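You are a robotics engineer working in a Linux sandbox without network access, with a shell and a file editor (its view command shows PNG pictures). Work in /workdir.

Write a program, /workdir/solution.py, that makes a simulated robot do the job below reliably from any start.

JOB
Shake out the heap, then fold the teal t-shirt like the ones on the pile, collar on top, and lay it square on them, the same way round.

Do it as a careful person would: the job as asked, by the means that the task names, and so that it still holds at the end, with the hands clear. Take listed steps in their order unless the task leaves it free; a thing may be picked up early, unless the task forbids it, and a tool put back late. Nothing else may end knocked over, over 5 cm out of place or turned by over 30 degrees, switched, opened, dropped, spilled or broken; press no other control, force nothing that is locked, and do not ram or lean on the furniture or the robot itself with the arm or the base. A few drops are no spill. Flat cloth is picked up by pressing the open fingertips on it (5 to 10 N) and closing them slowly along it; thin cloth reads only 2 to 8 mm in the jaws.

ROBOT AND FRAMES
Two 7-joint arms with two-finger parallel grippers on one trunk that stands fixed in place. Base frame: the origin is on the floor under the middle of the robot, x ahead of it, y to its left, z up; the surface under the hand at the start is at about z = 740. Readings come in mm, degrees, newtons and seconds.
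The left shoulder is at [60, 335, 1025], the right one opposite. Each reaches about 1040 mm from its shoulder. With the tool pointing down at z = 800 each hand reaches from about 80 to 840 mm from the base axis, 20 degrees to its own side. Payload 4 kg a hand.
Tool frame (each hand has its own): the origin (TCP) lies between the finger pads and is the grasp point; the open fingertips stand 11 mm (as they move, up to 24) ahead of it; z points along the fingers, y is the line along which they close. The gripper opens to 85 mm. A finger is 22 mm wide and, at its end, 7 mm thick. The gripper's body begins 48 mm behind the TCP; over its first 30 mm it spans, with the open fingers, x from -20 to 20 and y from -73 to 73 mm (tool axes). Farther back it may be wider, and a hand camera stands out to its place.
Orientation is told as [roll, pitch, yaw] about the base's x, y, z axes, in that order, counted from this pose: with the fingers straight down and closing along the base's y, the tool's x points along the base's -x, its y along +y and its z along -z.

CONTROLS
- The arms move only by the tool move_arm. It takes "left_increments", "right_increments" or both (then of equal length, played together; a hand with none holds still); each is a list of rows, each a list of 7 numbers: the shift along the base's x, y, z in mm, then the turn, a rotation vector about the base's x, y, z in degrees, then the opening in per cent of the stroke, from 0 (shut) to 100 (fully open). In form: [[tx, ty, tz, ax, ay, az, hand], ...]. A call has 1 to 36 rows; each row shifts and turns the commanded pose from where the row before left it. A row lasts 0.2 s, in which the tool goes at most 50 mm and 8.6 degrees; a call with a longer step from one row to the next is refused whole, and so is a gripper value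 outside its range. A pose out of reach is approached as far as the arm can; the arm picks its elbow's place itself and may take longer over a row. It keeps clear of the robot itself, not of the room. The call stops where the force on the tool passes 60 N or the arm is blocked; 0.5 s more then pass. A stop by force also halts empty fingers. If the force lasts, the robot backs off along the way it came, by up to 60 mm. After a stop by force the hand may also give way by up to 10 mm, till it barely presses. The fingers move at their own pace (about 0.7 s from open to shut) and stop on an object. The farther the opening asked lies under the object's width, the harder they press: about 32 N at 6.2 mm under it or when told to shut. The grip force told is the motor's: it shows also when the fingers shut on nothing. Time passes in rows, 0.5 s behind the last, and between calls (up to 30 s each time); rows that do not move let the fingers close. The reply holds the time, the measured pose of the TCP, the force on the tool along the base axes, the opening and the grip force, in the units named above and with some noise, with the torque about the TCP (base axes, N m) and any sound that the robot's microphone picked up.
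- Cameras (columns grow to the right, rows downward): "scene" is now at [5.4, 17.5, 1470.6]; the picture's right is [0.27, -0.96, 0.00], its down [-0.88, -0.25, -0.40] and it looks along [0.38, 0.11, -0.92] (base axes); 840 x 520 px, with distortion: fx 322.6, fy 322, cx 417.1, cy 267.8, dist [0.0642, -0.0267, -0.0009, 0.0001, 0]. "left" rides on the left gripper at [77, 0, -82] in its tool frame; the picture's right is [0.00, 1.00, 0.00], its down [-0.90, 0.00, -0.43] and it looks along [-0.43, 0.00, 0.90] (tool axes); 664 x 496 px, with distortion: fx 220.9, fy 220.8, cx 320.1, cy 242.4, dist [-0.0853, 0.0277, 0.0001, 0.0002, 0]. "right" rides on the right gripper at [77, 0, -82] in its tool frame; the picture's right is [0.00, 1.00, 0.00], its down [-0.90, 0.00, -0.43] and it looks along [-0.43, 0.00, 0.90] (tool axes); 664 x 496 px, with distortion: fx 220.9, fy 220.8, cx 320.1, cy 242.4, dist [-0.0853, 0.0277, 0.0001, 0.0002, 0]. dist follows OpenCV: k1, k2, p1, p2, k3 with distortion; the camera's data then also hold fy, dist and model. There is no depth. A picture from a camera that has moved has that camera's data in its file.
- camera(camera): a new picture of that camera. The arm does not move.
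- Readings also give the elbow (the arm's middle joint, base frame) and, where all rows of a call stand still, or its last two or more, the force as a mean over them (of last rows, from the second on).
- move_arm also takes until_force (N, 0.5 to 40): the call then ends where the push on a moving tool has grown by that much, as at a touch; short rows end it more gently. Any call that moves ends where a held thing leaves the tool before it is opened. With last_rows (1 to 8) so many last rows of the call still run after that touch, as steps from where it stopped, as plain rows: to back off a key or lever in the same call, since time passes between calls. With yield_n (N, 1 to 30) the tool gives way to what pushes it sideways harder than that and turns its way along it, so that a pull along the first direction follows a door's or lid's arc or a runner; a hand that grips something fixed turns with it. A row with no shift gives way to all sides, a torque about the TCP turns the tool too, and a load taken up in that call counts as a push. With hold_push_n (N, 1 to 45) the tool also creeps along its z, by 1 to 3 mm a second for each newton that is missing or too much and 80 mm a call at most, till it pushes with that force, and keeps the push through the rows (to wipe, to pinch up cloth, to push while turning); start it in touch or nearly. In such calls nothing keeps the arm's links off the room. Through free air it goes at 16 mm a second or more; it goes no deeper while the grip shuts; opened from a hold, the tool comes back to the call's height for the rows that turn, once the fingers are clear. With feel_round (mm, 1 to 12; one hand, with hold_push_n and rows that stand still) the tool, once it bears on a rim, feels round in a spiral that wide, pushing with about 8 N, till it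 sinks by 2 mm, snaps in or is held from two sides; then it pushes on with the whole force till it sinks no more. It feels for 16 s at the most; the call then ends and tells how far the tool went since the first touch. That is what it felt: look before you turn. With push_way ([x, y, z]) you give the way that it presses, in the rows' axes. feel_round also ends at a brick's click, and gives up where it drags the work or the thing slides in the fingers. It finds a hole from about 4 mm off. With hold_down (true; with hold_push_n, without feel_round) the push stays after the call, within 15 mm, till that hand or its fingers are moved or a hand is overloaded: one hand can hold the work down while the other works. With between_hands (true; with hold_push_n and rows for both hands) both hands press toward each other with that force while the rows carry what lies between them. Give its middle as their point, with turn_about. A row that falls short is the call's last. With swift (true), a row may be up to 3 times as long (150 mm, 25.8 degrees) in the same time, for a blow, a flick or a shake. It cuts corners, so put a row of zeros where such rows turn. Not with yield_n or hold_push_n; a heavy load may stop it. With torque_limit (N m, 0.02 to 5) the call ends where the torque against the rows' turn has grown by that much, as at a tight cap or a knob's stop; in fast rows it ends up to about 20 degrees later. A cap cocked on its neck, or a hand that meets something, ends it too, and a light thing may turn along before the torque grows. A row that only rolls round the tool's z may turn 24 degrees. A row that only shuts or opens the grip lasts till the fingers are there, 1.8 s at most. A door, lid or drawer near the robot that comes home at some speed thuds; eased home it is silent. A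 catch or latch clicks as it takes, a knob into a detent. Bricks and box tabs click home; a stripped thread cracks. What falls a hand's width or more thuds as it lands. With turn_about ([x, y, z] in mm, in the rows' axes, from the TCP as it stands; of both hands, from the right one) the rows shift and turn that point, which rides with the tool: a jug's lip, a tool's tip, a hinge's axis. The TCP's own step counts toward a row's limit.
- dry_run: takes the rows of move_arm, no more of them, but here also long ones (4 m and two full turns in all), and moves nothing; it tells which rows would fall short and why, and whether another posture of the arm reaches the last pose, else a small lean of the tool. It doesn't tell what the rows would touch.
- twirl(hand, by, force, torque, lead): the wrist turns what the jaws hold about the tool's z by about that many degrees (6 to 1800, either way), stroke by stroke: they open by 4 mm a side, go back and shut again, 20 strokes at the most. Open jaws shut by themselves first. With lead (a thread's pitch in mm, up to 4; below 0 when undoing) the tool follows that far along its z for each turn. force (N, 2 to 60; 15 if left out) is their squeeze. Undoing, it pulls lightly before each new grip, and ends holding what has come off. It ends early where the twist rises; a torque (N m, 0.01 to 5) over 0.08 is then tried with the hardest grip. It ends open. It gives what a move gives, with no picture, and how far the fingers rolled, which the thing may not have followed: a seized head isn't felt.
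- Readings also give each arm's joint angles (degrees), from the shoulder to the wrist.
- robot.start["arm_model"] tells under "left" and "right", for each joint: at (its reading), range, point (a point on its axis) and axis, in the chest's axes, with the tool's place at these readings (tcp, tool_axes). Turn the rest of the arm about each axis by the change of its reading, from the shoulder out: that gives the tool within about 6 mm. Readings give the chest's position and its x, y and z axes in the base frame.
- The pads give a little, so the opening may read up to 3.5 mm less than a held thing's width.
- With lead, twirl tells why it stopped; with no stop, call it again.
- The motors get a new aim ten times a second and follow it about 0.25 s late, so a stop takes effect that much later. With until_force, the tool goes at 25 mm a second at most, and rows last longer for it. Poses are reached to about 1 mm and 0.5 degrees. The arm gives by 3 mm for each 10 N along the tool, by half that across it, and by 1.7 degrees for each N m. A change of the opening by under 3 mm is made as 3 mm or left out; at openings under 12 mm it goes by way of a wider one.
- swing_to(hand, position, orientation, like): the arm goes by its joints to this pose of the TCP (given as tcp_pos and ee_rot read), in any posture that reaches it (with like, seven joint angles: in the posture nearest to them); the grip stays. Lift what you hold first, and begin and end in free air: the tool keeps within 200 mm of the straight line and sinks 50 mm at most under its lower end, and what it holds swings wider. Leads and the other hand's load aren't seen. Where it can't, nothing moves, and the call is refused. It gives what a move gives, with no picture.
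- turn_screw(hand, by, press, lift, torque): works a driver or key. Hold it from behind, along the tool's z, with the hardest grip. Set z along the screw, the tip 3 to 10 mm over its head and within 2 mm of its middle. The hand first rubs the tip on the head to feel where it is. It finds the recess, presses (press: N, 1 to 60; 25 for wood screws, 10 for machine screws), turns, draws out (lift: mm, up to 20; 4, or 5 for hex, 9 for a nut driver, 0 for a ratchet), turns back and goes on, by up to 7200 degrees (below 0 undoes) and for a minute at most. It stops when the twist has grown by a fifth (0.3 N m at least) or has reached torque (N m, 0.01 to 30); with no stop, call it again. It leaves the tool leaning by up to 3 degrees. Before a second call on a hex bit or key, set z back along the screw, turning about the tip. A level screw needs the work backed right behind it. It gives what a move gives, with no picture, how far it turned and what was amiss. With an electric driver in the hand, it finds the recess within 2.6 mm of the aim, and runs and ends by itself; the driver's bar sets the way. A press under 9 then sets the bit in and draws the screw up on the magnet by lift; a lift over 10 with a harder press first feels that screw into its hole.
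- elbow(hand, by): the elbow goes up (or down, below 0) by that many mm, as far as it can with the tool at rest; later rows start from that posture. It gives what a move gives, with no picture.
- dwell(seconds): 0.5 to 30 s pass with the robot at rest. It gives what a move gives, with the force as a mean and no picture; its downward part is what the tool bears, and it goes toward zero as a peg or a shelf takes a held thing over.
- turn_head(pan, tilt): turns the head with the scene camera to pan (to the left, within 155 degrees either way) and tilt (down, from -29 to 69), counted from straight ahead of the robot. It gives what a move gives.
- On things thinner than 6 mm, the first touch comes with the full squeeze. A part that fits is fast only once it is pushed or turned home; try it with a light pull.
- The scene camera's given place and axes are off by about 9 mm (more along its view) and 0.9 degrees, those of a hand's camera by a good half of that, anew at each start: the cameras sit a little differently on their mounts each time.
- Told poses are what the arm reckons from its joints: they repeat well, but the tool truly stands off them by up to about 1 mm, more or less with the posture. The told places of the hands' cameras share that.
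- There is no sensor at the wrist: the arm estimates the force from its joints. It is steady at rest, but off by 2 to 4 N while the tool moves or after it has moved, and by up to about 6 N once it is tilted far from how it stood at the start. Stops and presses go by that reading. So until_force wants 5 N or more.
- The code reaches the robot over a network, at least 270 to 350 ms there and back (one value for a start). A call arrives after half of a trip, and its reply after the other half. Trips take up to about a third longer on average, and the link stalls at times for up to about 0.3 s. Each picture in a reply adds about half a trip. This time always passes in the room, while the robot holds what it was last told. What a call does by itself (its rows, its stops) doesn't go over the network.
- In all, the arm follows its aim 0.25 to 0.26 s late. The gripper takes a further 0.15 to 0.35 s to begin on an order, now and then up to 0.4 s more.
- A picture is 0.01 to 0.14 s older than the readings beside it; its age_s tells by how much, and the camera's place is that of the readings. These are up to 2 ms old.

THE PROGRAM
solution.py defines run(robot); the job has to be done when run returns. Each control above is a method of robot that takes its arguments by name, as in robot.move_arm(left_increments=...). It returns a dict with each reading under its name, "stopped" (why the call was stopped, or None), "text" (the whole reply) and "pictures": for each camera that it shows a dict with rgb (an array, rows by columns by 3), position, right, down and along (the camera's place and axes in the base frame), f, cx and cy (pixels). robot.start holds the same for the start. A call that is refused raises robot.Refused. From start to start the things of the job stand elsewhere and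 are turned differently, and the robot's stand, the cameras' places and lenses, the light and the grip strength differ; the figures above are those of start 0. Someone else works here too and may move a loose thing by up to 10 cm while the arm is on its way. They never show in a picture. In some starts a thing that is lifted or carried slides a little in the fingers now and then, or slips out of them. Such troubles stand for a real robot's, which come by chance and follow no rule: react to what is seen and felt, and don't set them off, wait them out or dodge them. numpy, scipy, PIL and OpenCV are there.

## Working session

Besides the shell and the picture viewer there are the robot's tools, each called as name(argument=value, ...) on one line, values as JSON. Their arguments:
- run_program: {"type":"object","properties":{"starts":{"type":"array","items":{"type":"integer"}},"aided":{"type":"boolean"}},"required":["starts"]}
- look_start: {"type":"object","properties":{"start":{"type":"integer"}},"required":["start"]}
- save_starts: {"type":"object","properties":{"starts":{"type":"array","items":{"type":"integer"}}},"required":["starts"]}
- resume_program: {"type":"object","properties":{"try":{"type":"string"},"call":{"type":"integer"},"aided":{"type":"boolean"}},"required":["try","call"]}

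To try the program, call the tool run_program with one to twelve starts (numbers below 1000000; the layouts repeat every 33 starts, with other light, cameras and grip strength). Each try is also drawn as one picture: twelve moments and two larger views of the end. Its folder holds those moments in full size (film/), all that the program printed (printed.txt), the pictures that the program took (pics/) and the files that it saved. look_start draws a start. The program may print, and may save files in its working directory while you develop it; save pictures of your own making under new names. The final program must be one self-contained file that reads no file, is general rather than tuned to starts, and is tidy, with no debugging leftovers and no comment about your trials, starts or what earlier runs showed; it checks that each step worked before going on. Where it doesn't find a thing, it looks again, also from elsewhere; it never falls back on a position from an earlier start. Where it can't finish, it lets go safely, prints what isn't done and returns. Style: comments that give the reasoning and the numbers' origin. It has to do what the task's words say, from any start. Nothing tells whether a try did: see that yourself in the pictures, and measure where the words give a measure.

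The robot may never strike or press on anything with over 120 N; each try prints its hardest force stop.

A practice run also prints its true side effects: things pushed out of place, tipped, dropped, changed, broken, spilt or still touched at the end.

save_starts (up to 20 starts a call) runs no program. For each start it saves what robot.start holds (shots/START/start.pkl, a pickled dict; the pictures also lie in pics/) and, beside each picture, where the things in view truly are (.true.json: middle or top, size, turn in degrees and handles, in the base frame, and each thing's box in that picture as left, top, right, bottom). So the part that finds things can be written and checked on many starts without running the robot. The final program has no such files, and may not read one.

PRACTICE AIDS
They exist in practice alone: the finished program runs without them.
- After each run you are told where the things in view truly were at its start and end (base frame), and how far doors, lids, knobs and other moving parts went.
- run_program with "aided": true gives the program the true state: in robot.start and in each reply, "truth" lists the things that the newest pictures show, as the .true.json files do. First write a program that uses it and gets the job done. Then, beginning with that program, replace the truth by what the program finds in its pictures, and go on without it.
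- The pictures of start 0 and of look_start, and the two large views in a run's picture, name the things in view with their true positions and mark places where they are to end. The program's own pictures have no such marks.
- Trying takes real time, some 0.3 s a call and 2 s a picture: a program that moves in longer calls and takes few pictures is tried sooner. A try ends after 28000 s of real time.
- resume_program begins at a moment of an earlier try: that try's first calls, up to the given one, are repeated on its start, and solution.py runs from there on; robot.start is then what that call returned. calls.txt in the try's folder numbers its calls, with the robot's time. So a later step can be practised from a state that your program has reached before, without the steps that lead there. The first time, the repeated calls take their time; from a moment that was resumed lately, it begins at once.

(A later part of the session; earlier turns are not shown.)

run_program(starts=[1019,1007,12,5,1005,1004])

```text
start 1019: the program ran to its end; ended at 214 s after 114 calls; force stops 0; side effects: none; picture: runs/053_start1019/film.png
truly, at the start (base frame, mm): teal t-shirt middle [497.0, 72.0, 742.0], its own corners (two of the hem, then the upper outer ends) [[304.0, 282.0, 742.0], [237.0, -44.0, 742.0], [559.0, -197.0, 743.0], [657.0, 297.0, 741.0]], the middle of its top edge [696.0, 32.0, 742.0], 100% lying open; folded pink t-shirt middle [515.0, -367.0, 771.0], turned -82.0 degrees; folded yellow t-shirt middle [517.0, -371.0, 750.0], turned -84.0 degrees
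truly, at the end (base frame, mm): teal t-shirt middle [487.0, 33.0, 744.0], its own corners (two of the hem, then the upper outer ends) [[708.0, 192.0, 742.0], [712.0, -123.0, 742.0], [343.0, -132.0, 744.0], [378.0, 268.0, 753.0]], the middle of its top edge [308.0, 25.0, 742.0], 94% lying open; folded pink t-shirt middle [515.0, -367.0, 771.0], turned -82.0 degrees; folded yellow t-shirt middle [517.0, -371.0, 750.0], turned -84.0 degrees
The shirt was moved or the fingers missed it; looking again.
['21/148', '62/143']

start 1007: the program ran to its end; ended at 254 s after 142 calls; force stops 0; side effects: none; picture: runs/053_start1007/film.png
truly, at the start (base frame, mm): teal t-shirt middle [505.0, 1.0, 742.0], its own corners (two of the hem, then the upper outer ends) [[288.0, 186.0, 742.0], [261.0, -146.0, 742.0], [599.0, -259.0, 743.0], [640.0, 244.0, 743.0]], the middle of its top edge [707.0, -15.0, 742.0], 100% lying open; folded pink t-shirt middle [515.0, -390.0, 771.0], turned -79.0 degrees; folded yellow t-shirt middle [517.0, -392.0, 750.0], turned -82.0 degrees
truly, at the end (base frame, mm): teal t-shirt middle [503.0, 22.0, 746.0], its own corners (two of the hem, then the upper outer ends) [[718.0, 176.0, 742.0], [701.0, -146.0, 745.0], [370.0, -164.0, 756.0], [355.0, 212.0, 756.0]], the middle of its top edge [466.0, 35.0, 759.0], 76% lying open; folded pink t-shirt middle [515.0, -390.0, 771.0], turned -79.0 degrees; folded yellow t-shirt middle [517.0, -392.0, 750.0], turned -82.0 degrees
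The shirt was moved or the fingers missed it; looking again.
The shirt was moved or the fingers missed it; looking again.
The shirt was moved or the fingers missed it; looking again.
['19/150', '87/117']

start 12: the program ran to its end; ended at 198 s after 105 calls; force stops 1, the hardest at 60 N; side effects: kid tee is still touched; picture: runs/053_start12/film.png
truly, at the start (base frame, mm): teal t-shirt middle [494.0, -1.0, 742.0], its own corners (two of the hem, then the upper outer ends) [[294.0, 202.0, 742.0], [238.0, -126.0, 742.0], [565.0, -269.0, 743.0], [650.0, 228.0, 743.0]], the middle of its top edge [694.0, -35.0, 742.0], 100% lying open; folded pink t-shirt middle [463.0, -443.0, 771.0], turned -88.0 degrees; folded yellow t-shirt middle [462.0, -451.0, 750.0], turned -91.0 degrees
truly, at the end (base frame, mm): teal t-shirt middle [599.0, 18.0, 997.0], its own corners (two of the hem, then the upper outer ends) [[618.0, 170.0, 793.0], [607.0, -134.0, 793.0], [609.0, -195.0, 1146.0], [626.0, 231.0, 1141.0]], the middle of its top edge [642.0, 28.0, 1055.0], 20% lying open
The shirt was moved or the fingers missed it; looking again.
Not done: Blocked('a move was stopped: stopped in row 14 (right hand): the force on the tool passed its limit at 60 N (the readings are from after the stop); the commanded pose is now the measured one')

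start 5: the program ran to its end; ended at 211 s after 114 calls; force stops 0; side effects: none; picture: runs/053_start5/film.png
truly, at the start (base frame, mm): teal t-shirt middle [476.0, 11.0, 742.0], its own corners (two of the hem, then the upper outer ends) [[225.0, 146.0, 742.0], [268.0, -185.0, 742.0], [623.0, -224.0, 743.0], [557.0, 276.0, 743.0]], the middle of its top edge [677.0, 37.0, 742.0], 100% lying open; folded pink t-shirt middle [418.0, -393.0, 771.0], turned -80.0 degrees; folded yellow t-shirt middle [420.0, -395.0, 750.0], turned -82.0 degrees
truly, at the end (base frame, mm): teal t-shirt middle [493.0, 17.0, 744.0], its own corners (two of the hem, then the upper outer ends) [[711.0, 178.0, 742.0], [702.0, -123.0, 748.0], [396.0, -224.0, 752.0], [388.0, 251.0, 754.0]], the middle of its top edge [319.0, 16.0, 742.0], 96% lying open; folded pink t-shirt middle [418.0, -393.0, 771.0], turned -80.0 degrees; folded yellow t-shirt middle [420.0, -395.0, 750.0], turned -82.0 degrees
The shirt was moved or the fingers missed it; looking again.
['11/153', '23/147']

start 1005: the program ran to its end; ended at 215 s after 115 calls; force stops 0; side effects: none; picture: runs/053_start1005/film.png
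truly, at the start (base frame, mm): teal t-shirt middle [475.0, 13.0, 742.0], its own corners (two of the hem, then the upper outer ends) [[257.0, 197.0, 742.0], [231.0, -135.0, 742.0], [570.0, -247.0, 743.0], [609.0, 256.0, 743.0]], the middle of its top edge [677.0, -2.0, 742.0], 100% lying open; folded pink t-shirt middle [378.0, -373.0, 771.0], turned -97.0 degrees; folded yellow t-shirt middle [376.0, -387.0, 750.0], turned -100.0 degrees
truly, at the end (base frame, mm): teal t-shirt middle [484.0, 21.0, 743.0], its own corners (two of the hem, then the upper outer ends) [[708.0, 176.0, 742.0], [705.0, -130.0, 742.0], [376.0, -216.0, 754.0], [372.0, 265.0, 752.0]], the middle of its top edge [300.0, 22.0, 742.0], 99% lying open; folded pink t-shirt middle [378.0, -373.0, 771.0], turned -97.0 degrees; folded yellow t-shirt middle [376.0, -387.0, 750.0], turned -100.0 degrees
The shirt was moved or the fingers missed it; looking again.
['14/151', '17/149']

start 1004: the program ran to its end; ended at 216 s after 114 calls; force stops 0; side effects: none; picture: runs/053_start1004/film.png
truly, at the start (base frame, mm): teal t-shirt middle [466.0, 17.0, 742.0], its own corners (two of the hem, then the upper outer ends) [[228.0, 174.0, 742.0], [241.0, -158.0, 742.0], [591.0, -230.0, 743.0], [571.0, 274.0, 743.0]], the middle of its top edge [669.0, 25.0, 742.0], 100% lying open; folded pink t-shirt middle [497.0, -425.0, 771.0], turned -96.0 degrees; folded yellow t-shirt middle [494.0, -438.0, 750.0], turned -99.0 degrees
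truly, at the end (base frame, mm): teal t-shirt middle [478.0, -3.0, 746.0], its own corners (two of the hem, then the upper outer ends) [[695.0, 151.0, 742.0], [682.0, -161.0, 750.0], [416.0, -191.0, 756.0], [370.0, 221.0, 762.0]], the middle of its top edge [406.0, -1.0, 746.0], 82% lying open; folded pink t-shirt middle [497.0, -425.0, 771.0], turned -96.0 degrees; folded yellow t-shirt middle [494.0, -438.0, 750.0], turned -99.0 degrees
The shirt was moved or the fingers missed it; looking again.
['10/152', '76/124']
```

```bash
cd /workdir/dev; python3 gv.py 053
```

```text
(no output)
```

View /workdir/dev/s.jpg

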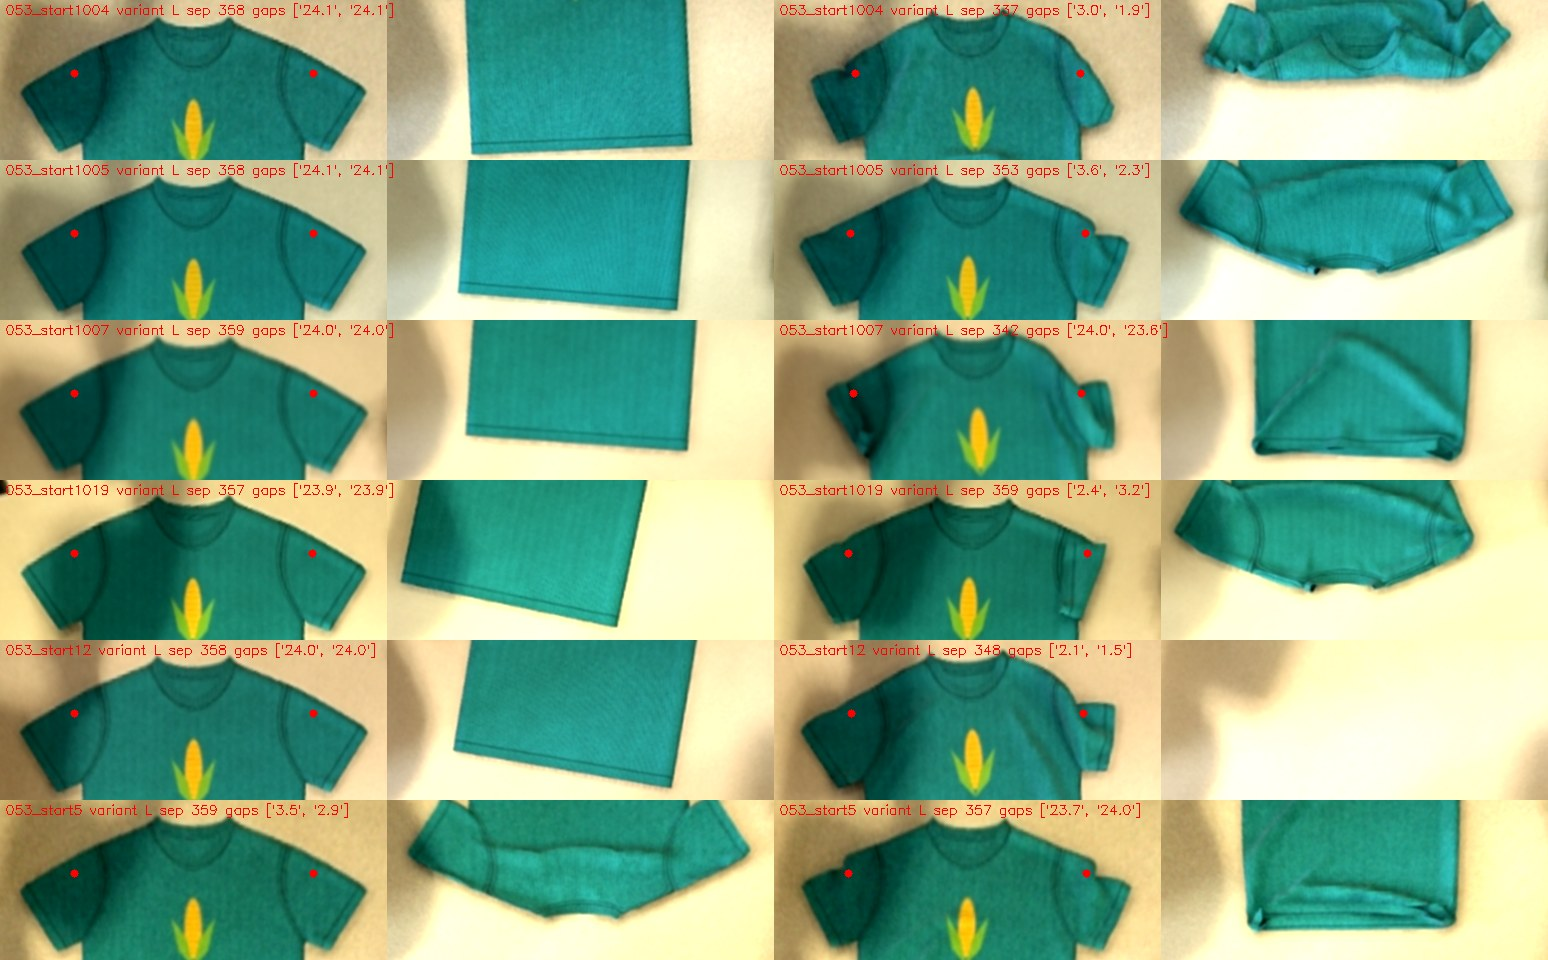

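```bash
cd /workdir/dev; grep '^pile' ../runs/053_start12/log.txt; grep -A2 -E '^#(9[6-9]|10[0-9]) ' ../runs/053_start12/log.txt | grep -v '^--' | cut -c1-150; echo; grep -A2 'carry<hang' ../runs/053_start12/log.txt | sed -n 4,9p | cut -c1-150; tail -4 ../runs/053_start12/calls.txt | cut -c1-400
```

```text
pile [464, -445] a2.7 top778 w180 table [200, 827, 408, -641] 
#96 183s 495r move_arm move<approach<set_down   
    l p[626, 159, 957] r[-3, 0, 115] f[1, 0, -1] gap38.7 gf0 j[28, 41, 21, 64, -12, 74, 56] el[310, 204, 1339] 
    r p[596, -204, 954] r[3, 0, -121] f[-1, -1, -1] gap36.3 gf0 j[20, 35, 10, 74, -4, 69, 49] el[292, -253, 1367]
#97 186s 496r move_arm move<approach<set_down   
    l p[626, 159, 823] r[-3, 0, 115] f[-1, 1, 0] gap38.7 gf0 j[27, 49, 18, 74, -14, 56, 58] el[348, 188, 1297] 
    r p[596, -203, 824] r[3, 0, -121] f[0, -2, -1] gap36.3 gf0 j[20, 44, 10, 84, -6, 50, 49] el[337, -233, 1326]
#98 0s 497r camera take<undisturbed<set_down scene 
#99 187s 500r move_arm move<set_down<pinch   
    l p[626, 160, 768] r[-3, 0, 115] f[-1, 1, 1] gap38.7 gf0 j[27, 54, 18, 77, -17, 50, 59] el[366, 179, 1271] 
    r p[597, -204, 769] r[3, 0, -121] f[0, -1, 0] gap36.3 gf0 j[19, 49, 9, 87, -7, 42, 50] el[362, -230, 1301]
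#100 189s 508r move_arm press<set_down<pinch   
    l p[627, 160, 766] r[-3, 0, 115] f[-3, 2, 8] gap38.7 gf1 j[27, 54, 18, 76, -17, 50, 59] el[368, 180, 1269] 
    r p[598, -204, 766] r[3, 0, -121] f[-1, -1, 8] gap36.9 gf2 j[19, 49, 8, 86, -7, 42, 50] el[364, -231, 1298]
#101 0s 510r camera take<undisturbed<set_down scene 
#102 192s 527r move_arm sweep_shut<pinch<take_hold   
    l p[614, 153, 766] r[-3, 0, 115] f[0, 3, 8] gap2.1 gf43 j[28, 53, 18, 80, -17, 47, 59] el[358, 176, 1279] 
    r p[583, -194, 766] r[3, 1, -122] f[0, -1, 8] gap1.5 gf43 j[21, 48, 8, 90, -7, 40, 48] el[355, -225, 1306]
#103 194s 536r move_arm move<carry<hang   
    l p[611, 153, 801] r[-3, 0, 115] f[0, -2, -1] gap2.1 gf43 j[28, 50, 18, 79, -15, 51, 58] el[345, 182, 1297] 
    r p[581, -195, 802] r[3, 0, -122] f[0, -1, 0] gap1.5 gf43 j[21, 44, 9, 89, -6, 45, 48] el[338, -230, 1324]
#104 197s 564r move_arm move<carry<hang  stopped in row 14 (right hand): the force on the tool passed its limit at 60 N (the readings are from after t
    l p[582, 180, 1178] r[-27, -14, 66] f[-1, 1, 2] gap2.1 gf43 j[32, 12, 12, 77, 9, 64, 95] el[136, 289, 1437] 
    r p[583, -180, 1174] r[26, -14, -65] f[-3, -1, 2] gap1.5 gf43 j[20, 12, -2, 77, 13, 64, 93] el[144, -305, 1436]
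#105 0s 567r camera run<<module><_run_code scene 
right elbow min y -347.9

#59 111s 262r move_arm move<carry<hang   
    l p[561, 182, 1196] r[-27, -14, 65] f[0, -1, -1] gap2.7 gf43 j[4, 10, -24, 76, 18, 68, 89] el[130, 331, 1440] 
    r p[561, -182, 1197] r[27, -14, -65] f[-2, 0, 0] gap2.7 gf43 j[2, 10, -26, 76, 19, 68, 88] el[132, -333, 1439]
#60 116s 314r move_arm move<carry<hang   
    l p[547, 181, 1003] r[-14, -7, 63] f[-1, 1, -4] gap2.4 gf43 j[3, 22, -24, 92, 18, 55, 85] el[212, 328, 1417] 
    r p[548, -183, 1004] r[13, -7, -63] f[0, -1, -1] gap2.4 gf42 j[1, 22, -26, 92, 19, 56, 85] el[216, -333, 1416]
102 192.5 s move_arm
103 193.8 s move_arm
104 197.4 s move_arm
105 197.7 s camera
```

View /workdir/runs/053_start12/film.png

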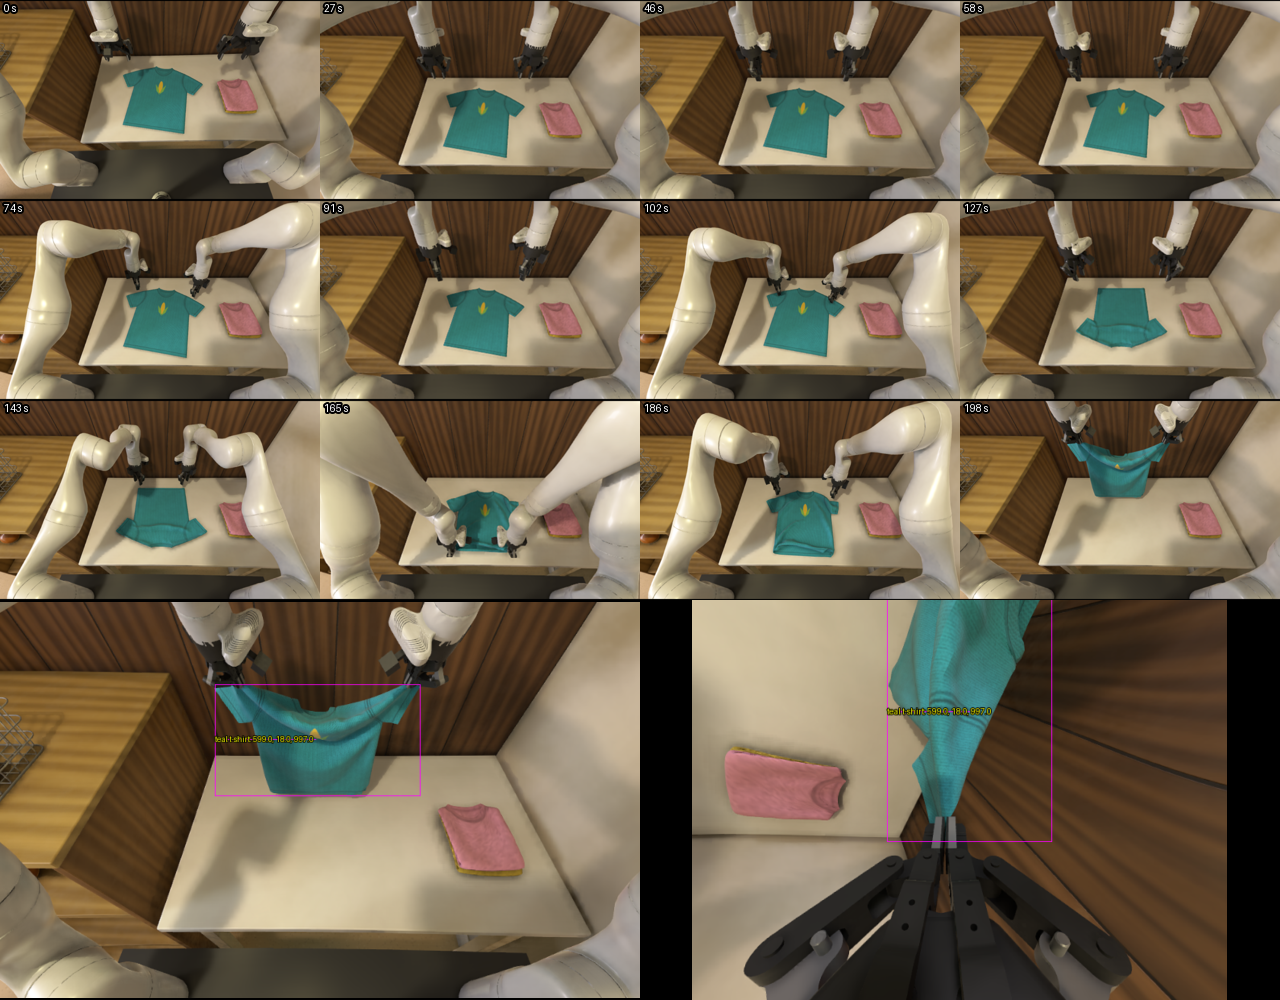

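```bash
cd /workdir/dev; cat src/a_head.py src/b_eyes.py
```

```text
"""Shake out the teal t-shirt, fold it like those on the pile and lay it on them.

A shirt that is drawn down onto the table from the hanging state lands on the
side that faces the way of the hands.  The job uses that twice:
  1. Lift by the shoulders, shake, and draw the shirt down toward the robot:
     it lies smooth and face down, its collar near.  A heap that hides the
     shoulders is first hung from its ends until they show.
  2. Fold both sides in to the pile's width, then the hem up to the shoulders.
  3. Lift the packet by its fold and draw it onto the pile, toward the robot
     again: it lies face up, its collar far, like the others.
Lengths are in mm, angles in degrees, forces in newtons, all in the base frame.
"""
from collections import namedtuple
from contextlib import suppress

import cv2
import numpy as np
from scipy import ndimage
from scipy.optimize import least_squares
from scipy.spatial import cKDTree
from scipy.spatial.distance import cdist
from scipy.spatial.transform import Rotation

HANDS = ('left', 'right')
OTHER = {'left': 'right', 'right': 'left'}
SIDE = {'left': 1, 'right': -1}     # the sign of y on each hand's own side
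TABLE = 740.0                       # height of the table, as the robot is described
CLOTH = TABLE + 2                   # the outline of a shirt that lies flat on it


def mirrored(half):
    """A whole outline from its half on the side of positive v."""
    return np.array(half + [(u, -v) for u, v in reversed(half) if v], float)


# Outlines as (u, v): u runs toward the collar, v across.  Both were measured in
# top views: the open shirt from its hem, a shirt of the pile from its middle.
HEM_CORNER, SLEEVE_TIP, SHOULDER, NECK = (0, 166), (339, 260), (384, 190), (435, 0)
OPEN_SHIRT = mirrored([HEM_CORNER, (263, 167), (250, 204), SLEEVE_TIP, SHOULDER, (397, 168),
                       (437, 72), (450, 54), (439, 31), NECK])
FOLDED_SHIRT = mirrored([(-112, 0), (-109, 70), (-100, 84), (-15, 91), (85, 91), (99, 63),
                         (109, 51), (102, 28), (98, 0)])
SLOPE = 28      # of the shoulders in that outline
OPEN = 45       # a shirt whose outline strays less than this has pleats, but no part tucked away


class Failed(Exception):
    """A step did not work; the message tells what was seen or felt."""


class Blocked(Exception):
    """An arm met something.  Trying again could only push against it once more."""


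def unit(angle):
    return np.array([np.cos(np.radians(angle)), np.sin(np.radians(angle))])


def heading(vector):
    return np.degrees(np.arctan2(vector[1], vector[0]))


def nearest_turn(angle, to, period=360):
    return to + (angle - to + period / 2) % period - period / 2


class Frame(namedtuple('Frame', 'origin angle')):
    """Axes (u, v) in the plane of the table; u points along the angle."""

    @property
    def axes(self):
        return np.array([unit(self.angle), unit(self.angle + 90)])

    def to_base(self, uv):
        return self.origin + np.asarray(uv, float) @ self.axes

    def to_own(self, xy):
        return (np.asarray(xy, float) - self.origin) @ self.axes.T


# ------------------------------------------------------------------ seeing

# Pictures are resampled to top views with 1 mm cells, rows along y and columns
# along x, over all that the hands can reach on the table.
CORNER, CELLS = np.array([120, -780]), (1400, 800)

Camera = namedtuple('Camera', 'position axes')      # axes: right, down, along
View = namedtuple('View', 'teal pink bare light')   # three masks and the log brightness


def cells(points):
    """Row and column of each point in a top view."""
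    index = np.round(np.asarray(points) - CORNER).astype(int)
    return np.clip(index[..., 1], 0, CELLS[0] - 1), np.clip(index[..., 0], 0, CELLS[1] - 1)


def points_of(mask):
    return np.argwhere(mask)[:, ::-1] + CORNER


def middle_of(mask):
    if not mask.any():
        raise Failed('what was looked for is not in the picture')
    return points_of(mask).mean(axis=0)


def breadth(values):
    """The range of evenly spread values, unmoved by a few strays."""
    return np.ptp(np.percentile(values, [2, 98])) / 0.96


def painted(polygon):
    mask = np.zeros(CELLS, np.uint8)
    return cv2.fillPoly(mask, [np.round(polygon - CORNER).astype(np.int32)], 1) > 0


def clearance(mask):
    """For each cell its distance from the nearest cell outside the mask."""
    return cv2.distanceTransform(mask.astype(np.uint8), cv2.DIST_L2, cv2.DIST_MASK_PRECISE)


def grown(mask, by):
    return clearance(~mask) <= by


def outline(mask):
    """The points round the largest patch of a mask, in order."""
    contours, _ = cv2.findContours(mask.astype(np.uint8), cv2.RETR_EXTERNAL,
                                   cv2.CHAIN_APPROX_NONE)
    if not contours:
        return np.zeros((0, 2))
    return max(contours, key=cv2.contourArea)[:, 0] + CORNER.astype(float)


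def solid(mask):
    """The largest patch with its holes (a print, a highlight) filled."""
    edge = outline(mask)
    return painted(edge) if len(edge) else mask


def dense(polygon):
    """Points along the sides of a polygon, 1 mm apart."""
    return np.concatenate([np.linspace(a, b, int(np.linalg.norm(b - a)) + 1, endpoint=False)
                           for a, b in zip(polygon, np.roll(polygon, -1, axis=0))])


def fit_outline(mask, shape, angles):
    """Lays a known shape on a patch, trying each of the angles as a beginning.

    Returns its frame and the misfit: how far either outline strays from the
    other, leaving out the worst 2 % (tips of corners, specks).
    """
    edge, model = outline(mask), dense(shape)
    tree, middle = cKDTree(model), middle_of(mask)
    moments = cv2.moments(shape.astype(np.float32))
    own_middle = np.array([moments['m10'], moments['m01']]) / moments['m00']

    def distances(pose):
        return tree.query(Frame(pose[:2], pose[2]).to_own(edge[::4]))[0]

    guesses = [np.array([*(middle - Frame(0, a).to_base(own_middle)), a]) for a in angles]
    guesses.sort(key=lambda pose: distances(pose).mean())
    best = min((least_squares(distances, guess, loss='soft_l1', f_scale=3, max_nfev=30,
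                              x_scale=[1, 1, 0.3]) for guess in guesses[:4]),
               key=lambda result: result.cost)
    frame = Frame(best.x[:2], nearest_turn(best.x[2], 0))
    missing = cKDTree(edge).query(frame.to_base(model[::4]))[0]
    return frame, max(np.percentile(distances(best.x), 98), np.percentile(missing, 98))


def fit_part(mask, first, last):
    """Slides the open shirt's outline from point first to point last along a patch's outline.

    Returns the shirt's frame where that stretch fits best, and its root mean square distance.
    """
    def evenly(polygon):
        """As complex numbers, anticlockwise."""
        turning = cv2.contourArea(np.float32(polygon), oriented=True)
        return (dense(polygon if turning > 0 else polygon[::-1]) @ [1, 1j])[::4]

    edge = evenly(cv2.approxPolyDP(np.float32(outline(mask)), 2, True)[:, 0])
    model = evenly(OPEN_SHIRT)
    model = np.roll(model, -np.abs(model - complex(*first)).argmin())
    model = model[:np.abs(model - complex(*last)).argmin() + 1]
    stretches = edge.take(np.add.outer(np.arange(len(edge)), np.arange(len(model))), mode='wrap')
    turns = np.exp(1j * np.angle(stretches @ (model - model.mean()).conj()))
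    origins = stretches - np.outer(turns, model)
    best = origins.std(axis=1).argmin()
    origin = origins[best].mean()
    return Frame(np.array([origin.real, origin.imag]), np.angle(turns[best], deg=True)), origins[best].std()


def told_camera(picture):
    return Camera(np.array(picture['position'], float),
                  np.array([picture[key] for key in ('right', 'down', 'along')], float))


def remounted(camera, error):
    """The camera shifted and turned in its own axes by the six numbers of error."""
    turn = Rotation.from_rotvec(error[3:], degrees=True).as_matrix()
    return Camera(camera.position + error[:3] @ camera.axes, turn.T @ camera.axes)


def same_pixel(points, first, second):
    """What the second camera sees on flat cloth where the first sees these points."""
    rays = (np.c_[points, np.full(len(points), CLOTH)] - first.position) @ first.axes.T @ second.axes
    return second.position[:2] + rays[:, :2] * ((CLOTH - second.position[2]) / rays[:, 2:])


class Eyes:
    """Turns pictures into top views of what is teal, pink and bare table."""

    def __init__(self, robot):
        self.robot = robot
        self.error = {name: np.zeros(6) for name in HANDS + ('scene',)}
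        self.tint = {}

    def take(self, name):
        return dict(self.robot.camera(camera=name)['pictures'][name], name=name)

    def camera(self, picture):
        return remounted(told_camera(picture), self.error[picture['name']])

    def top_view(self, picture, height):
        """The picture as it falls on the level plane at this height; black where unseen."""
        camera = self.camera(picture)
        y, x = np.ogrid[:CELLS[0], :CELLS[1]]
        offset = np.array([*CORNER, height]) - camera.position
        right, down, along = [np.float32(axis[0] * x) + np.float32(axis[1] * y + axis @ offset)
                              for axis in camera.axes]
        along = np.maximum(along, 1)
        a, b = right / along, down / along
        r2 = np.minimum(a * a + b * b, 4)       # the lens model holds only within the picture
        k1, k2, p1, p2, k3 = map(float, picture['dist'])
        gain = 1 + r2 * (k1 + r2 * (k2 + r2 * k3))
        column = picture['f'] * (a * gain + 2 * p1 * a * b + p2 * (r2 + 2 * a * a)) + picture['cx']
        row = picture['fy'] * (b * gain + p1 * (r2 + 2 * b * b) + 2 * p2 * a * b) + picture['cy']
        column[r2 >= 4] = -9
        top = cv2.remap(np.asarray(picture['rgb']), np.float32(column), np.float32(row),
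                        cv2.INTER_LINEAR)
        return cv2.GaussianBlur(np.float32(top), (0, 0), 1.2)

    def view(self, picture, height=CLOTH):
        """Colours are told by log(R/G) and log(B/G) less those of the table, which
        neither shadows nor a colour cast change: teal has (-0.93, 0.13), pink
        (0.37, 0.17), the wood round the table about (0.5, -0.6).
        """
        rgb = self.top_view(picture, height)
        light = np.log(rgb.mean(axis=2) + 8)
        red, blue = [np.log((rgb[..., k] + 4) / (rgb[..., 1] + 4)) for k in (0, 2)]
        # The table is the brightest thing within the middle of the hands' reach.
        usable = painted(np.array([(260, -480), (760, -480), (760, 300), (260, 300)]))
        usable &= rgb.min(axis=2) > 8
        if not usable.any():
            raise Failed('the table is not in the picture')
        usable &= light >= np.percentile(light[usable], 50)
        if picture['name'] not in self.tint:
            table = usable & (red > -0.3)
            self.tint[picture['name']] = np.median(red[table]), np.median(blue[table])
        red, blue = red - self.tint[picture['name']][0], blue - self.tint[picture['name']][1]
        level = np.median(light[usable])
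        lit = light > level - 1.7               # darker still, colour is mostly grain
        # A pixel half teal and half table reads -0.33.  Pink whose red is clipped
        # by overexposure still reads more than 0.08.
        teal = lit & (red < -0.33) & (blue > -0.25)
        pink = lit & (blue > -0.05) & (red > np.where(rgb[..., 0] > 250, 0.08, 0.17))
        bare = (light > level - 1.0) & (np.abs(red) < 0.2) & (blue > -0.35) & ~pink
        speck = np.ones((4, 4), np.uint8)
        teal, pink = [ndimage.binary_opening(mask, speck) for mask in (teal, pink)]
        return View(teal, pink, bare, light)

    def calibrate(self, scene, others):
        """Finds how each camera sits on its mount, from the shirt's outline in all pictures.

        A hand's camera is seen from several turns of the hand, so its own error
        cannot hide.  Returns how far the outlines still lie apart (the median).
        """
        for error in self.error.values():
            error[:] = 0
        teal = solid(self.view(scene).teal)
        depth = cv2.GaussianBlur(clearance(teal) - clearance(~teal), (0, 0), 1) - 0.5
        edges = []
        for picture in others:
            view = self.view(picture)
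            edge = outline(view.teal)[::5]
            # Where no table adjoins, the edge is that of a finger or of the picture.
            edges.append(edge[grown(view.bare, 5)[cells(edge)]])
        # The stated size of the mounts' errors: three shifts, then three turns.
        spread = {name: np.repeat([9, 0.9] if name == 'scene' else [5, 0.5], 3)
                  for name in self.error}

        def errors(scaled):
            return {name: part * spread[name] for name, part in zip(spread, scaled.reshape(-1, 6))}

        def misses(scaled):
            error, told_scene, found = errors(scaled), told_camera(scene), []
            for picture, edge in zip(others, edges):
                told = told_camera(picture)
                true = same_pixel(edge, told, remounted(told, error[picture['name']]))
                seen = same_pixel(true, remounted(told_scene, error['scene']), told_scene)
                found.append(ndimage.map_coordinates(depth, (seen - CORNER).T[::-1],
                                                     order=1, mode='nearest', output=float))
            return np.concatenate(found)

        scaled = np.zeros(18)
        for tolerance in (8, 1.5):              # first pull the outlines together, then refine
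            scaled = least_squares(lambda s: np.r_[misses(s), 2 * s], scaled, loss='soft_l1',
                                   f_scale=tolerance, max_nfev=40).x
        self.error = errors(scaled)
        return np.median(np.abs(misses(scaled)))
```

```bash
cd /workdir/dev; cat src/c_arms.py src/d_scene.py
```

```text
# ------------------------------------------------------------------ moving

TIPS = 22           # the nearly shut fingertips stand this far ahead of the TCP
STROKE = 85.0       # the gripper's full opening
AJAR = 36           # the opening between grips
# Joint angles of a parked arm, by the arm's model: with the elbow on top, and swung out by 40.
ELBOW_UP, ELBOW_OUT = [18, 21, 0, 77, 0, 82, -17], [-19, 35, -66, 76, 31, 89, -44]

# tips: the point between the fingertips.  yaw: the turn about the vertical, counted
# on past a full turn the way the last joint can go: up to 300 on the left, -300 on
# the right.  lean: a level vector toward which the fingers are tipped.  gap: the opening.
Pose = namedtuple('Pose', 'tips yaw lean gap')


def pose(xy, z, yaw, lean=(0, 0), gap=0):
    return Pose(np.array([xy[0], xy[1], z], float), yaw, np.array(lean, float), gap)


def shifted(start, by, **changes):
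    return start._replace(tips=start.tips + by, **changes)


def turn_of(yaw, lean):
    return (Rotation.from_rotvec([lean[1], -lean[0], 0], degrees=True)
            * Rotation.from_euler('z', yaw, degrees=True))


def behind_tips(target, by):
    return target.tips + turn_of(0, target.lean).apply([0, 0, by])


def row_between(first, second):
    turn = turn_of(second.yaw, second.lean) * turn_of(first.yaw, first.lean).inv()
    return [*(behind_tips(second, TIPS) - behind_tips(first, TIPS)),
            *turn.as_rotvec(degrees=True), 100 * second.gap / STROKE]


class Arms:
    """Moves both hands through poses and checks that they arrive."""

    def __init__(self, robot):
        self.robot, self.last = robot, robot.start
        self.gap = {hand: robot.start[hand + '_finger_gap'] for hand in HANDS}
        chest, axes = np.array(robot.start['chest position']), np.array(robot.start['chest axes'])
        model = {hand: robot.start['arm_model'][hand] for hand in HANDS}
        self.shoulder = {hand: chest + model[hand]['point'][1] @ axes for hand in HANDS}
        _, shoulder, _, elbow, _, wrist, _ = np.array(model['left']['point'])
        self.hand_length = np.linalg.norm(wrist - model['left']['tcp']) + TIPS
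        # From shoulder to wrist with the elbow bent by 138 and by 30 degrees.  Nearer to its
        # limit of 145 the arm swings the elbow out, against the wall.
        upper, fore = np.linalg.norm(elbow - shoulder), np.linalg.norm(wrist - elbow)
        self.nearest, self.farthest = [np.linalg.norm(upper * unit(0) + fore * unit(bend))
                                       for bend in (138, 30)]

    def pose(self, hand):
        """Where the hand is by the last reading, with the opening last asked of it."""
        turn = Rotation.from_euler('xyz', self.last[hand + '_ee_rot'], degrees=True)
        fingers = turn.apply([0, 0, -1])
        lean = unit(heading(fingers)) * np.degrees(np.arccos(np.clip(-fingers[2], -1, 1)))
        yaw = (turn_of(0, lean).inv() * turn).as_rotvec(degrees=True)[2]
        # The last joint reads 0 with the camera on the far side, at a yaw of half a turn.
        yaw = nearest_turn(yaw, SIDE[hand] * (180 - self.last[hand + '_joint angles'][6]))
        return Pose(self.last[hand + '_tcp_pos'] + TIPS * fingers, yaw, lean, self.gap[hand])

    def holds(self, hand):
        """Shut fingers read 0 when empty and 2 mm or more on cloth."""
        return self.gap[hand] == 0 and self.last[hand + '_finger_gap'] > 0.8

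    def within_reach(self, hand, target):
        """The pose, with the fingers tipped from or to the shoulder as far as the reach needs."""
        away = unit(heading(target.tips - self.shoulder[hand]))
        for extra in sorted(range(-30, 60), key=abs):
            leaning = target._replace(lean=target.lean + extra * away)
            wrist = behind_tips(leaning, self.hand_length)
            if self.nearest <= np.linalg.norm(wrist - self.shoulder[hand]) <= self.farthest:
                return leaning
        raise Failed(f'{np.round(target.tips)} is out of the {hand} hand\'s reach')

    def play(self, rows, **options):
        self.last = self.robot.move_arm(
            **{hand + '_increments': np.array(rows[hand], float).tolist() for hand in rows}, **options)
        self.gap.update({hand: rows[hand][-1][6] * STROKE / 100 for hand in rows})
        if 'left the tool' in str(self.last['stopped']):
            # Cloth that slides out from under open fingers also stops a move, and does no harm.
            if not all(self.gap[hand] for hand in rows):
                raise Failed('the cloth has slipped out of the fingers')
        elif self.last['stopped']:
            raise Blocked(f'a move was stopped: {self.last["stopped"]}')

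    def move(self, *steps, pace=45):
        """Goes through the steps, each a dict of poses by hand, at most pace mm a row."""
        paths = {hand: [self.pose(hand)] for hand in steps[0]}
        for step in steps:
            legs = {hand: (path[-1], self.within_reach(hand, step[hand]))
                    for hand, path in paths.items()}
            # A row may turn the tool by 8.6 degrees.
            count = int(max(max(np.linalg.norm(b.tips - a.tips) / pace,
                                (abs(b.yaw - a.yaw) + np.linalg.norm(b.lean - a.lean)) / 8)
                            for a, b in legs.values())) + 1
            for hand, (a, b) in legs.items():
                paths[hand] += [Pose(*[p + (q - p) * k / count for p, q in zip(a[:3], b[:3])], b.gap)
                                for k in range(1, count + 1)]
        for begin in range(0, len(next(iter(paths.values()))) - 1, 36):     # rows of one call
            parts = {hand: path[begin:begin + 37] for hand, path in paths.items()}
            self.play({hand: list(map(row_between, part, part[1:])) for hand, part in parts.items()})
            if self.last['stopped']:
                return self.move(steps[-1], pace=pace)
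            for hand, part in parts.items():
                # A hand that has just pressed comes up to 7 mm short of a lift.
                if np.linalg.norm(self.pose(hand).tips - part[-1].tips) > 15:
                    raise Failed(f'the {hand} hand fell short of {np.round(part[-1].tips)}')

    def carry(self, *steps, pace=45):
        """Moves, and checks that the hands still have the cloth."""
        self.move(*steps, pace=pace)
        for hand in steps[0]:
            if not self.holds(hand):
                raise Failed(f'the {hand} hand has lost the cloth')

    def raise_elbows(self):
        """Over the line from shoulder to wrist an elbow is clear of the walls and of the view."""
        for hand in HANDS:
            self.last = self.robot.elbow(hand=hand, by=200)

    def parked(self, hand, yaw=None):
        """High enough to lie behind the table in the scene picture, and near enough to the
        middle for the camera to swing round."""
        return pose((500, SIDE[hand] * 190), TABLE + 300,
                    self.pose(hand).yaw if yaw is None else yaw, gap=AJAR)

    def park(self, turn=None):
        """Parks both hands; then turns each outward to the yaw of this size."""
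        self.move({hand: self.parked(hand) for hand in HANDS})
        if turn is not None:
            self.move({hand: self.parked(hand, SIDE[hand] * turn) for hand in HANDS})
        self.raise_elbows()

    def approach(self, targets):
        """Comes to rest 55 mm over the targets.  A hand that crosses to the other side does so
        low, under the other arm, while that one waits higher up."""
        hover = {hand: shifted(target, [0, 0, 55]) for hand, target in targets.items()}
        across = {hand: target for hand, target in hover.items() if SIDE[hand] * target.tips[1] < -100}
        waiting = {hand: shifted(target, [0, 0, 130]) for hand, target in hover.items()}
        self.move({**waiting, **{hand: shifted(target, [0, -target.tips[1] + SIDE[hand] * 60, 10])
                                 for hand, target in across.items()}})
        if across:
            self.move(across)
        self.move(hover)

    def withdraw(self):
        """Lifts both hands off the table and parks them: the way of approach, backward."""
        def at_least(hand, height):
            now = self.pose(hand)
            return shifted(now, [0, 0, max(0, TABLE + height - now.tips[2])])

        self.move({hand: at_least(hand, 60) for hand in HANDS})
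        for hand in HANDS:
            now = self.pose(hand)
            if SIDE[hand] * now.tips[1] < -100 and now.tips[2] < TABLE + 100:
                self.move({hand: shifted(now, [0, -now.tips[1] + SIDE[hand] * 60, 0])})
        self.move({hand: at_least(hand, 180) for hand in HANDS})
        self.park()

    def take_posture(self, hand, like):
        """Brings a parked arm into the posture nearest to these joint angles."""
        self.last = self.robot.swing_to(
            hand=hand, position=behind_tips(self.parked(hand), TIPS).tolist(),
            orientation=[0, 0, 180], like=like)
        if self.last['stopped']:
            raise Blocked(f'the {hand} arm was stopped: {self.last["stopped"]}')

    def press(self, hands, force):
        """Sets the fingertips down; closing before they bear lets the cloth slip under them."""
        for _ in range(7):
            self.play({hand: [[0] * 6 + [100 * self.gap[hand] / STROKE]] * 4 for hand in hands},
                      hold_push_n=force)
            if all(self.last[hand + '_force'][2] > 0.65 * force for hand in hands):
                return
        raise Failed('the fingertips found no table to press on')

    def stroke(self, shifts, force):
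        """Draws the pressed fingertips along the table, 6 mm a row; the cloth goes with them."""
        count = int(max(map(np.linalg.norm, shifts.values())) / 6) + 1
        self.play({hand: [[*by / count, 0, 0, 0, 0, 100 * self.gap[hand] / STROKE]] * count
                   for hand, by in shifts.items()}, hold_push_n=force)

    def lift_off(self, hands):
        """Takes pressed fingertips off the cloth, one hand after the other."""
        for hand in hands:
            self.move({hand: shifted(self.pose(hand), [0, 0, 20])}, pace=11)

    def sweep_shut(self, inward, force):
        """Shuts slowly while each hand follows its outer finger, so that the inner finger
        stands still on the cloth and the outer one scoops up the edge with all its layers."""
        span = self.gap[next(iter(inward))]
        # Openings under 12 mm go by way of a wider one, so the last step is to shut.
        gaps = [*np.linspace(span, 15, int((span - 15) / 6) + 2), 3, 3, 3]
        self.play({hand: [[*way * (a - b) / 2, 0, 0, 0, 0, 100 * b / STROKE if b > 3 else 0]
                          for a, b in zip(gaps, gaps[1:])] for hand, way in inward.items()},
                  hold_push_n=force)

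    def release(self, ways, gap=24, sweep=0):
        """Opens a little and draws off along the held edge, which so falls outward, then up.
        A thick edge stays hooked back until a finger has swept over it."""
        now = {hand: self.pose(hand)._replace(gap=gap) for hand in ways}
        self.move(now, now, *[{hand: shifted(now[hand], [*way * along, up]) for hand, way in ways.items()}
                              for along, up in ((sweep, 2), (sweep + 15, 15), (sweep + 20, 70))], pace=16)


    def open_in_place(self):
        self.robot.move_arm(**{hand + '_increments': [[0] * 6 + [50]] for hand in HANDS})


# ------------------------------------------------------------------ finding things

Table = namedtuple('Table', 'front back left right')
Pile = namedtuple('Pile', 'frame top width')
Shirt = namedtuple('Shirt', 'frame misfit mask face_up')

TILT = 52           # of the head: the whole table is then in the scene picture
ROUNDING = 8        # a pile shirt's outline is that of its rounded sides, this far under its top


class Scene:
    """Finds the table, the pile and the shirt, and notices when one of them is moved."""

    def __init__(self, robot, arms):
        self.robot, self.arms, self.eyes = robot, arms, Eyes(robot)
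        self.table = self.pile = self.last_seen = None

    def survey(self):
        """Calibrates the cameras and finds the table and the pile."""
        self.robot.turn_head(pan=0, tilt=TILT)
        self.arms.park()
        for hand in HANDS:
            self.arms.take_posture(hand, ELBOW_UP)
        for _ in range(3):
            pictures = []
            for turn in (180, 270, 90):
                self.arms.park(turn)
                pictures += [self.eyes.take(hand) for hand in HANDS]
            picture, _ = self.sight('teal', CLOTH)
            # The outlines agree within a millimetre unless the shirt was moved in between.
            if self.eyes.calibrate(picture, pictures) < 2.5:
                break
        self.find_pile()
        self.find_table(picture)

    def sight(self, colour, height):
        """A scene picture that shows a shirt of this colour, and the colour's mask.  If the
        first picture shows none, the head looks from either side."""
        for pan in (None, -25, 25, 0):
            if pan is not None:
                self.robot.turn_head(pan=pan, tilt=TILT)
            picture = self.eyes.take('scene')
            mask = getattr(self.eyes.view(picture, height), colour)
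            if solid(mask).sum() > 10000:       # a quarter of a folded shirt
                return picture, mask
        raise Failed(f'no {colour} t-shirt is in sight')

    def over(self, point):
        """A picture from the right hand, its camera nearly over the point, its fingers aside."""
        self.arms.move({'right': pose(point + [-30, 30], TABLE + 260, -180, gap=AJAR)})
        picture = self.eyes.take('right')
        self.arms.park()
        return picture

    def find_pile(self):
        """Finds the top shirt from afar, then from above; the two lines of sight give its height."""
        for _ in range(3):
            height = TABLE + 35
            afar, pink = self.sight('pink', height)
            above = self.over(middle_of(solid(pink)))
            pictures, middles, slopes = (afar, above), [], []
            for picture in pictures:
                middles.append(middle_of(solid(self.eyes.view(picture, height).pink)))
                sight = np.array([*middles[-1], height]) - self.eyes.camera(picture).position
                slopes.append(sight[:2] / sight[2])
            apart, spread = middles[0] - middles[1], slopes[0] - slopes[1]
            rise = -(apart @ spread) / (spread @ spread)
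            height += rise
            mask = solid(self.eyes.view(above, height).pink)
            frame, misfit = fit_outline(mask, FOLDED_SHIRT, range(0, 360, 30))
            self.pile = Pile(frame, height + ROUNDING, breadth(frame.to_own(points_of(mask))[:, 1]))
            # Had the pile been moved between the two pictures, the first would show it elsewhere.
            if misfit < 25 and abs(rise) < 25 and self.pile_stands(afar):
                return
        raise Failed('what is pink on the table does not look like a folded shirt')

    def find_table(self, picture):
        view = self.eyes.view(picture, TABLE)
        top = view.bare | solid(view.teal)
        middle = self.pile.frame.origin[1]
        xs, ys = np.arange(CELLS[1]) + CORNER[0], np.arange(CELLS[0]) + CORNER[1]
        # Dark wood stands behind the table and left of it.
        back = xs[np.flatnonzero(top[np.abs(ys) < 300].mean(axis=0) > 0.6)[-1]]
        deep = (xs > back - 500) & (xs < back - 50)
        left = ys[np.flatnonzero((top[:, deep].mean(axis=1) < 0.4) & (ys > 0))[0]]
        # The front is the last step up in brightness, coming from the robot.
        rise = ndimage.gaussian_filter1d(
            np.median(view.light[(ys > middle) & (ys < left)], axis=0), 3, order=1)[xs < back - 550]
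        front = xs[np.flatnonzero(rise > min(0.025, 0.5 * rise.max()))[-1]] - 4
        # The wall on the right has the table's colour, but a dark seam lies between them.
        light = np.median(view.light[:, (xs > front) & (xs < back)], axis=1)
        seam = ndimage.gaussian_filter1d(light, 12) - ndimage.gaussian_filter1d(light, 2)
        beside = (ys < middle - 125) & (ys > middle - 300) & (ys > CORNER[1] + 30)
        self.table = Table(front, back, left, ys[beside][seam[beside].argmax()])

    def lean_off_walls(self, points, yaw, lean=(0, 0)):
        """The lean, enlarged where a hand at one of these points would come within 15 mm of a
        wall.  90 mm up, its camera stands out by 92 mm and its body by up to 60."""
        lean = np.array(lean, float)
        for way, wall in ((0, self.table.back), (90, self.table.left), (-90, -self.table.right)):
            room = wall - 15 - np.max(np.dot(points, unit(way)))
            corner = [max(-92 * unit(yaw) @ unit(way), 60), -90]
            if corner[0] > room:
                needed = next((angle for angle in range(40) if unit(angle) @ corner <= room), 40)
                lean += max(0, needed - lean @ unit(way)) * unit(way)
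        return lean

    def pile_outline(self):
        return self.pile.frame.to_base(FOLDED_SHIRT)

    def pile_stands(self, picture):
        """Whether the pile is where it was; if not, its new place is noted.  Arms may hide a part
        of it, but once moved it shows beyond the 14 mm that its sides add to its outline."""
        pink = solid(self.eyes.view(picture, self.pile.top - ROUNDING).pink)
        if (pink & ~grown(painted(self.pile_outline()), 14)).sum() < 300:
            return True
        frame, misfit = fit_outline(pink, FOLDED_SHIRT, self.pile.frame.angle + np.arange(-60, 61, 20))
        if misfit < 25:
            print('The pile was moved.')
            self.pile = self.pile._replace(frame=frame)
        return False

    def find_shirt(self, shape=OPEN_SHIRT, angles=range(0, 360, 20), height=CLOTH):
        """The shirt as it lies now, with the shape fitted to its outline at this height."""
        picture, teal = self.sight('teal', height)
        self.pile_stands(picture)
        self.last_seen, mask = (teal, height), solid(teal)
        # Only the front has a print, a hole of 32 square cm in the teal.
        return Shirt(*fit_outline(mask, shape, angles), mask, (mask & ~teal).sum() > 1000)

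    def expect(self, what, shape, tolerance, height=CLOTH):
        """The shirt, which has to lie face down with its collar near and have this shape."""
        shirt = self.find_shirt(shape, (170, 180, 190), height)
        if shirt.misfit > tolerance:
            raise Failed(f'the shirt strays {shirt.misfit:.0f} mm from the outline of {what}')
        return shirt

    def undisturbed(self):
        """Whether shirt and pile, as far as the arms leave them in view, lie as last seen."""
        picture, (before, height) = self.eyes.take('scene'), self.last_seen
        strayed = self.eyes.view(picture, height).teal & ~grown(before, 7)
        return strayed.sum() < 150 and self.pile_stands(picture)

    def check_on_pile(self):
        """Measures the laid shirt against the pile by the 25 mm that a neat fold may be off."""
        picture = self.over(self.pile.frame.origin)
        teal = self.eyes.view(picture, self.pile.top + 20).teal     # the packet's sides, half way up
        mask = solid(teal)
        if (mask & ~teal).sum() < 1000:
            raise Failed('the shirt does not lie face up on the pile')
        edge = self.pile.frame.to_own(outline(mask))
        beyond = np.array([edge.max(axis=0) - FOLDED_SHIRT.max(axis=0),
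                           FOLDED_SHIRT.min(axis=0) - edge.min(axis=0)])
        off = max(np.abs(beyond).max(), np.abs(beyond.sum(axis=0)).max())
        if off > 25:
            raise Failed(f'the shirt is {off:.0f} mm off the edges or the size of the pile')
        return off
```

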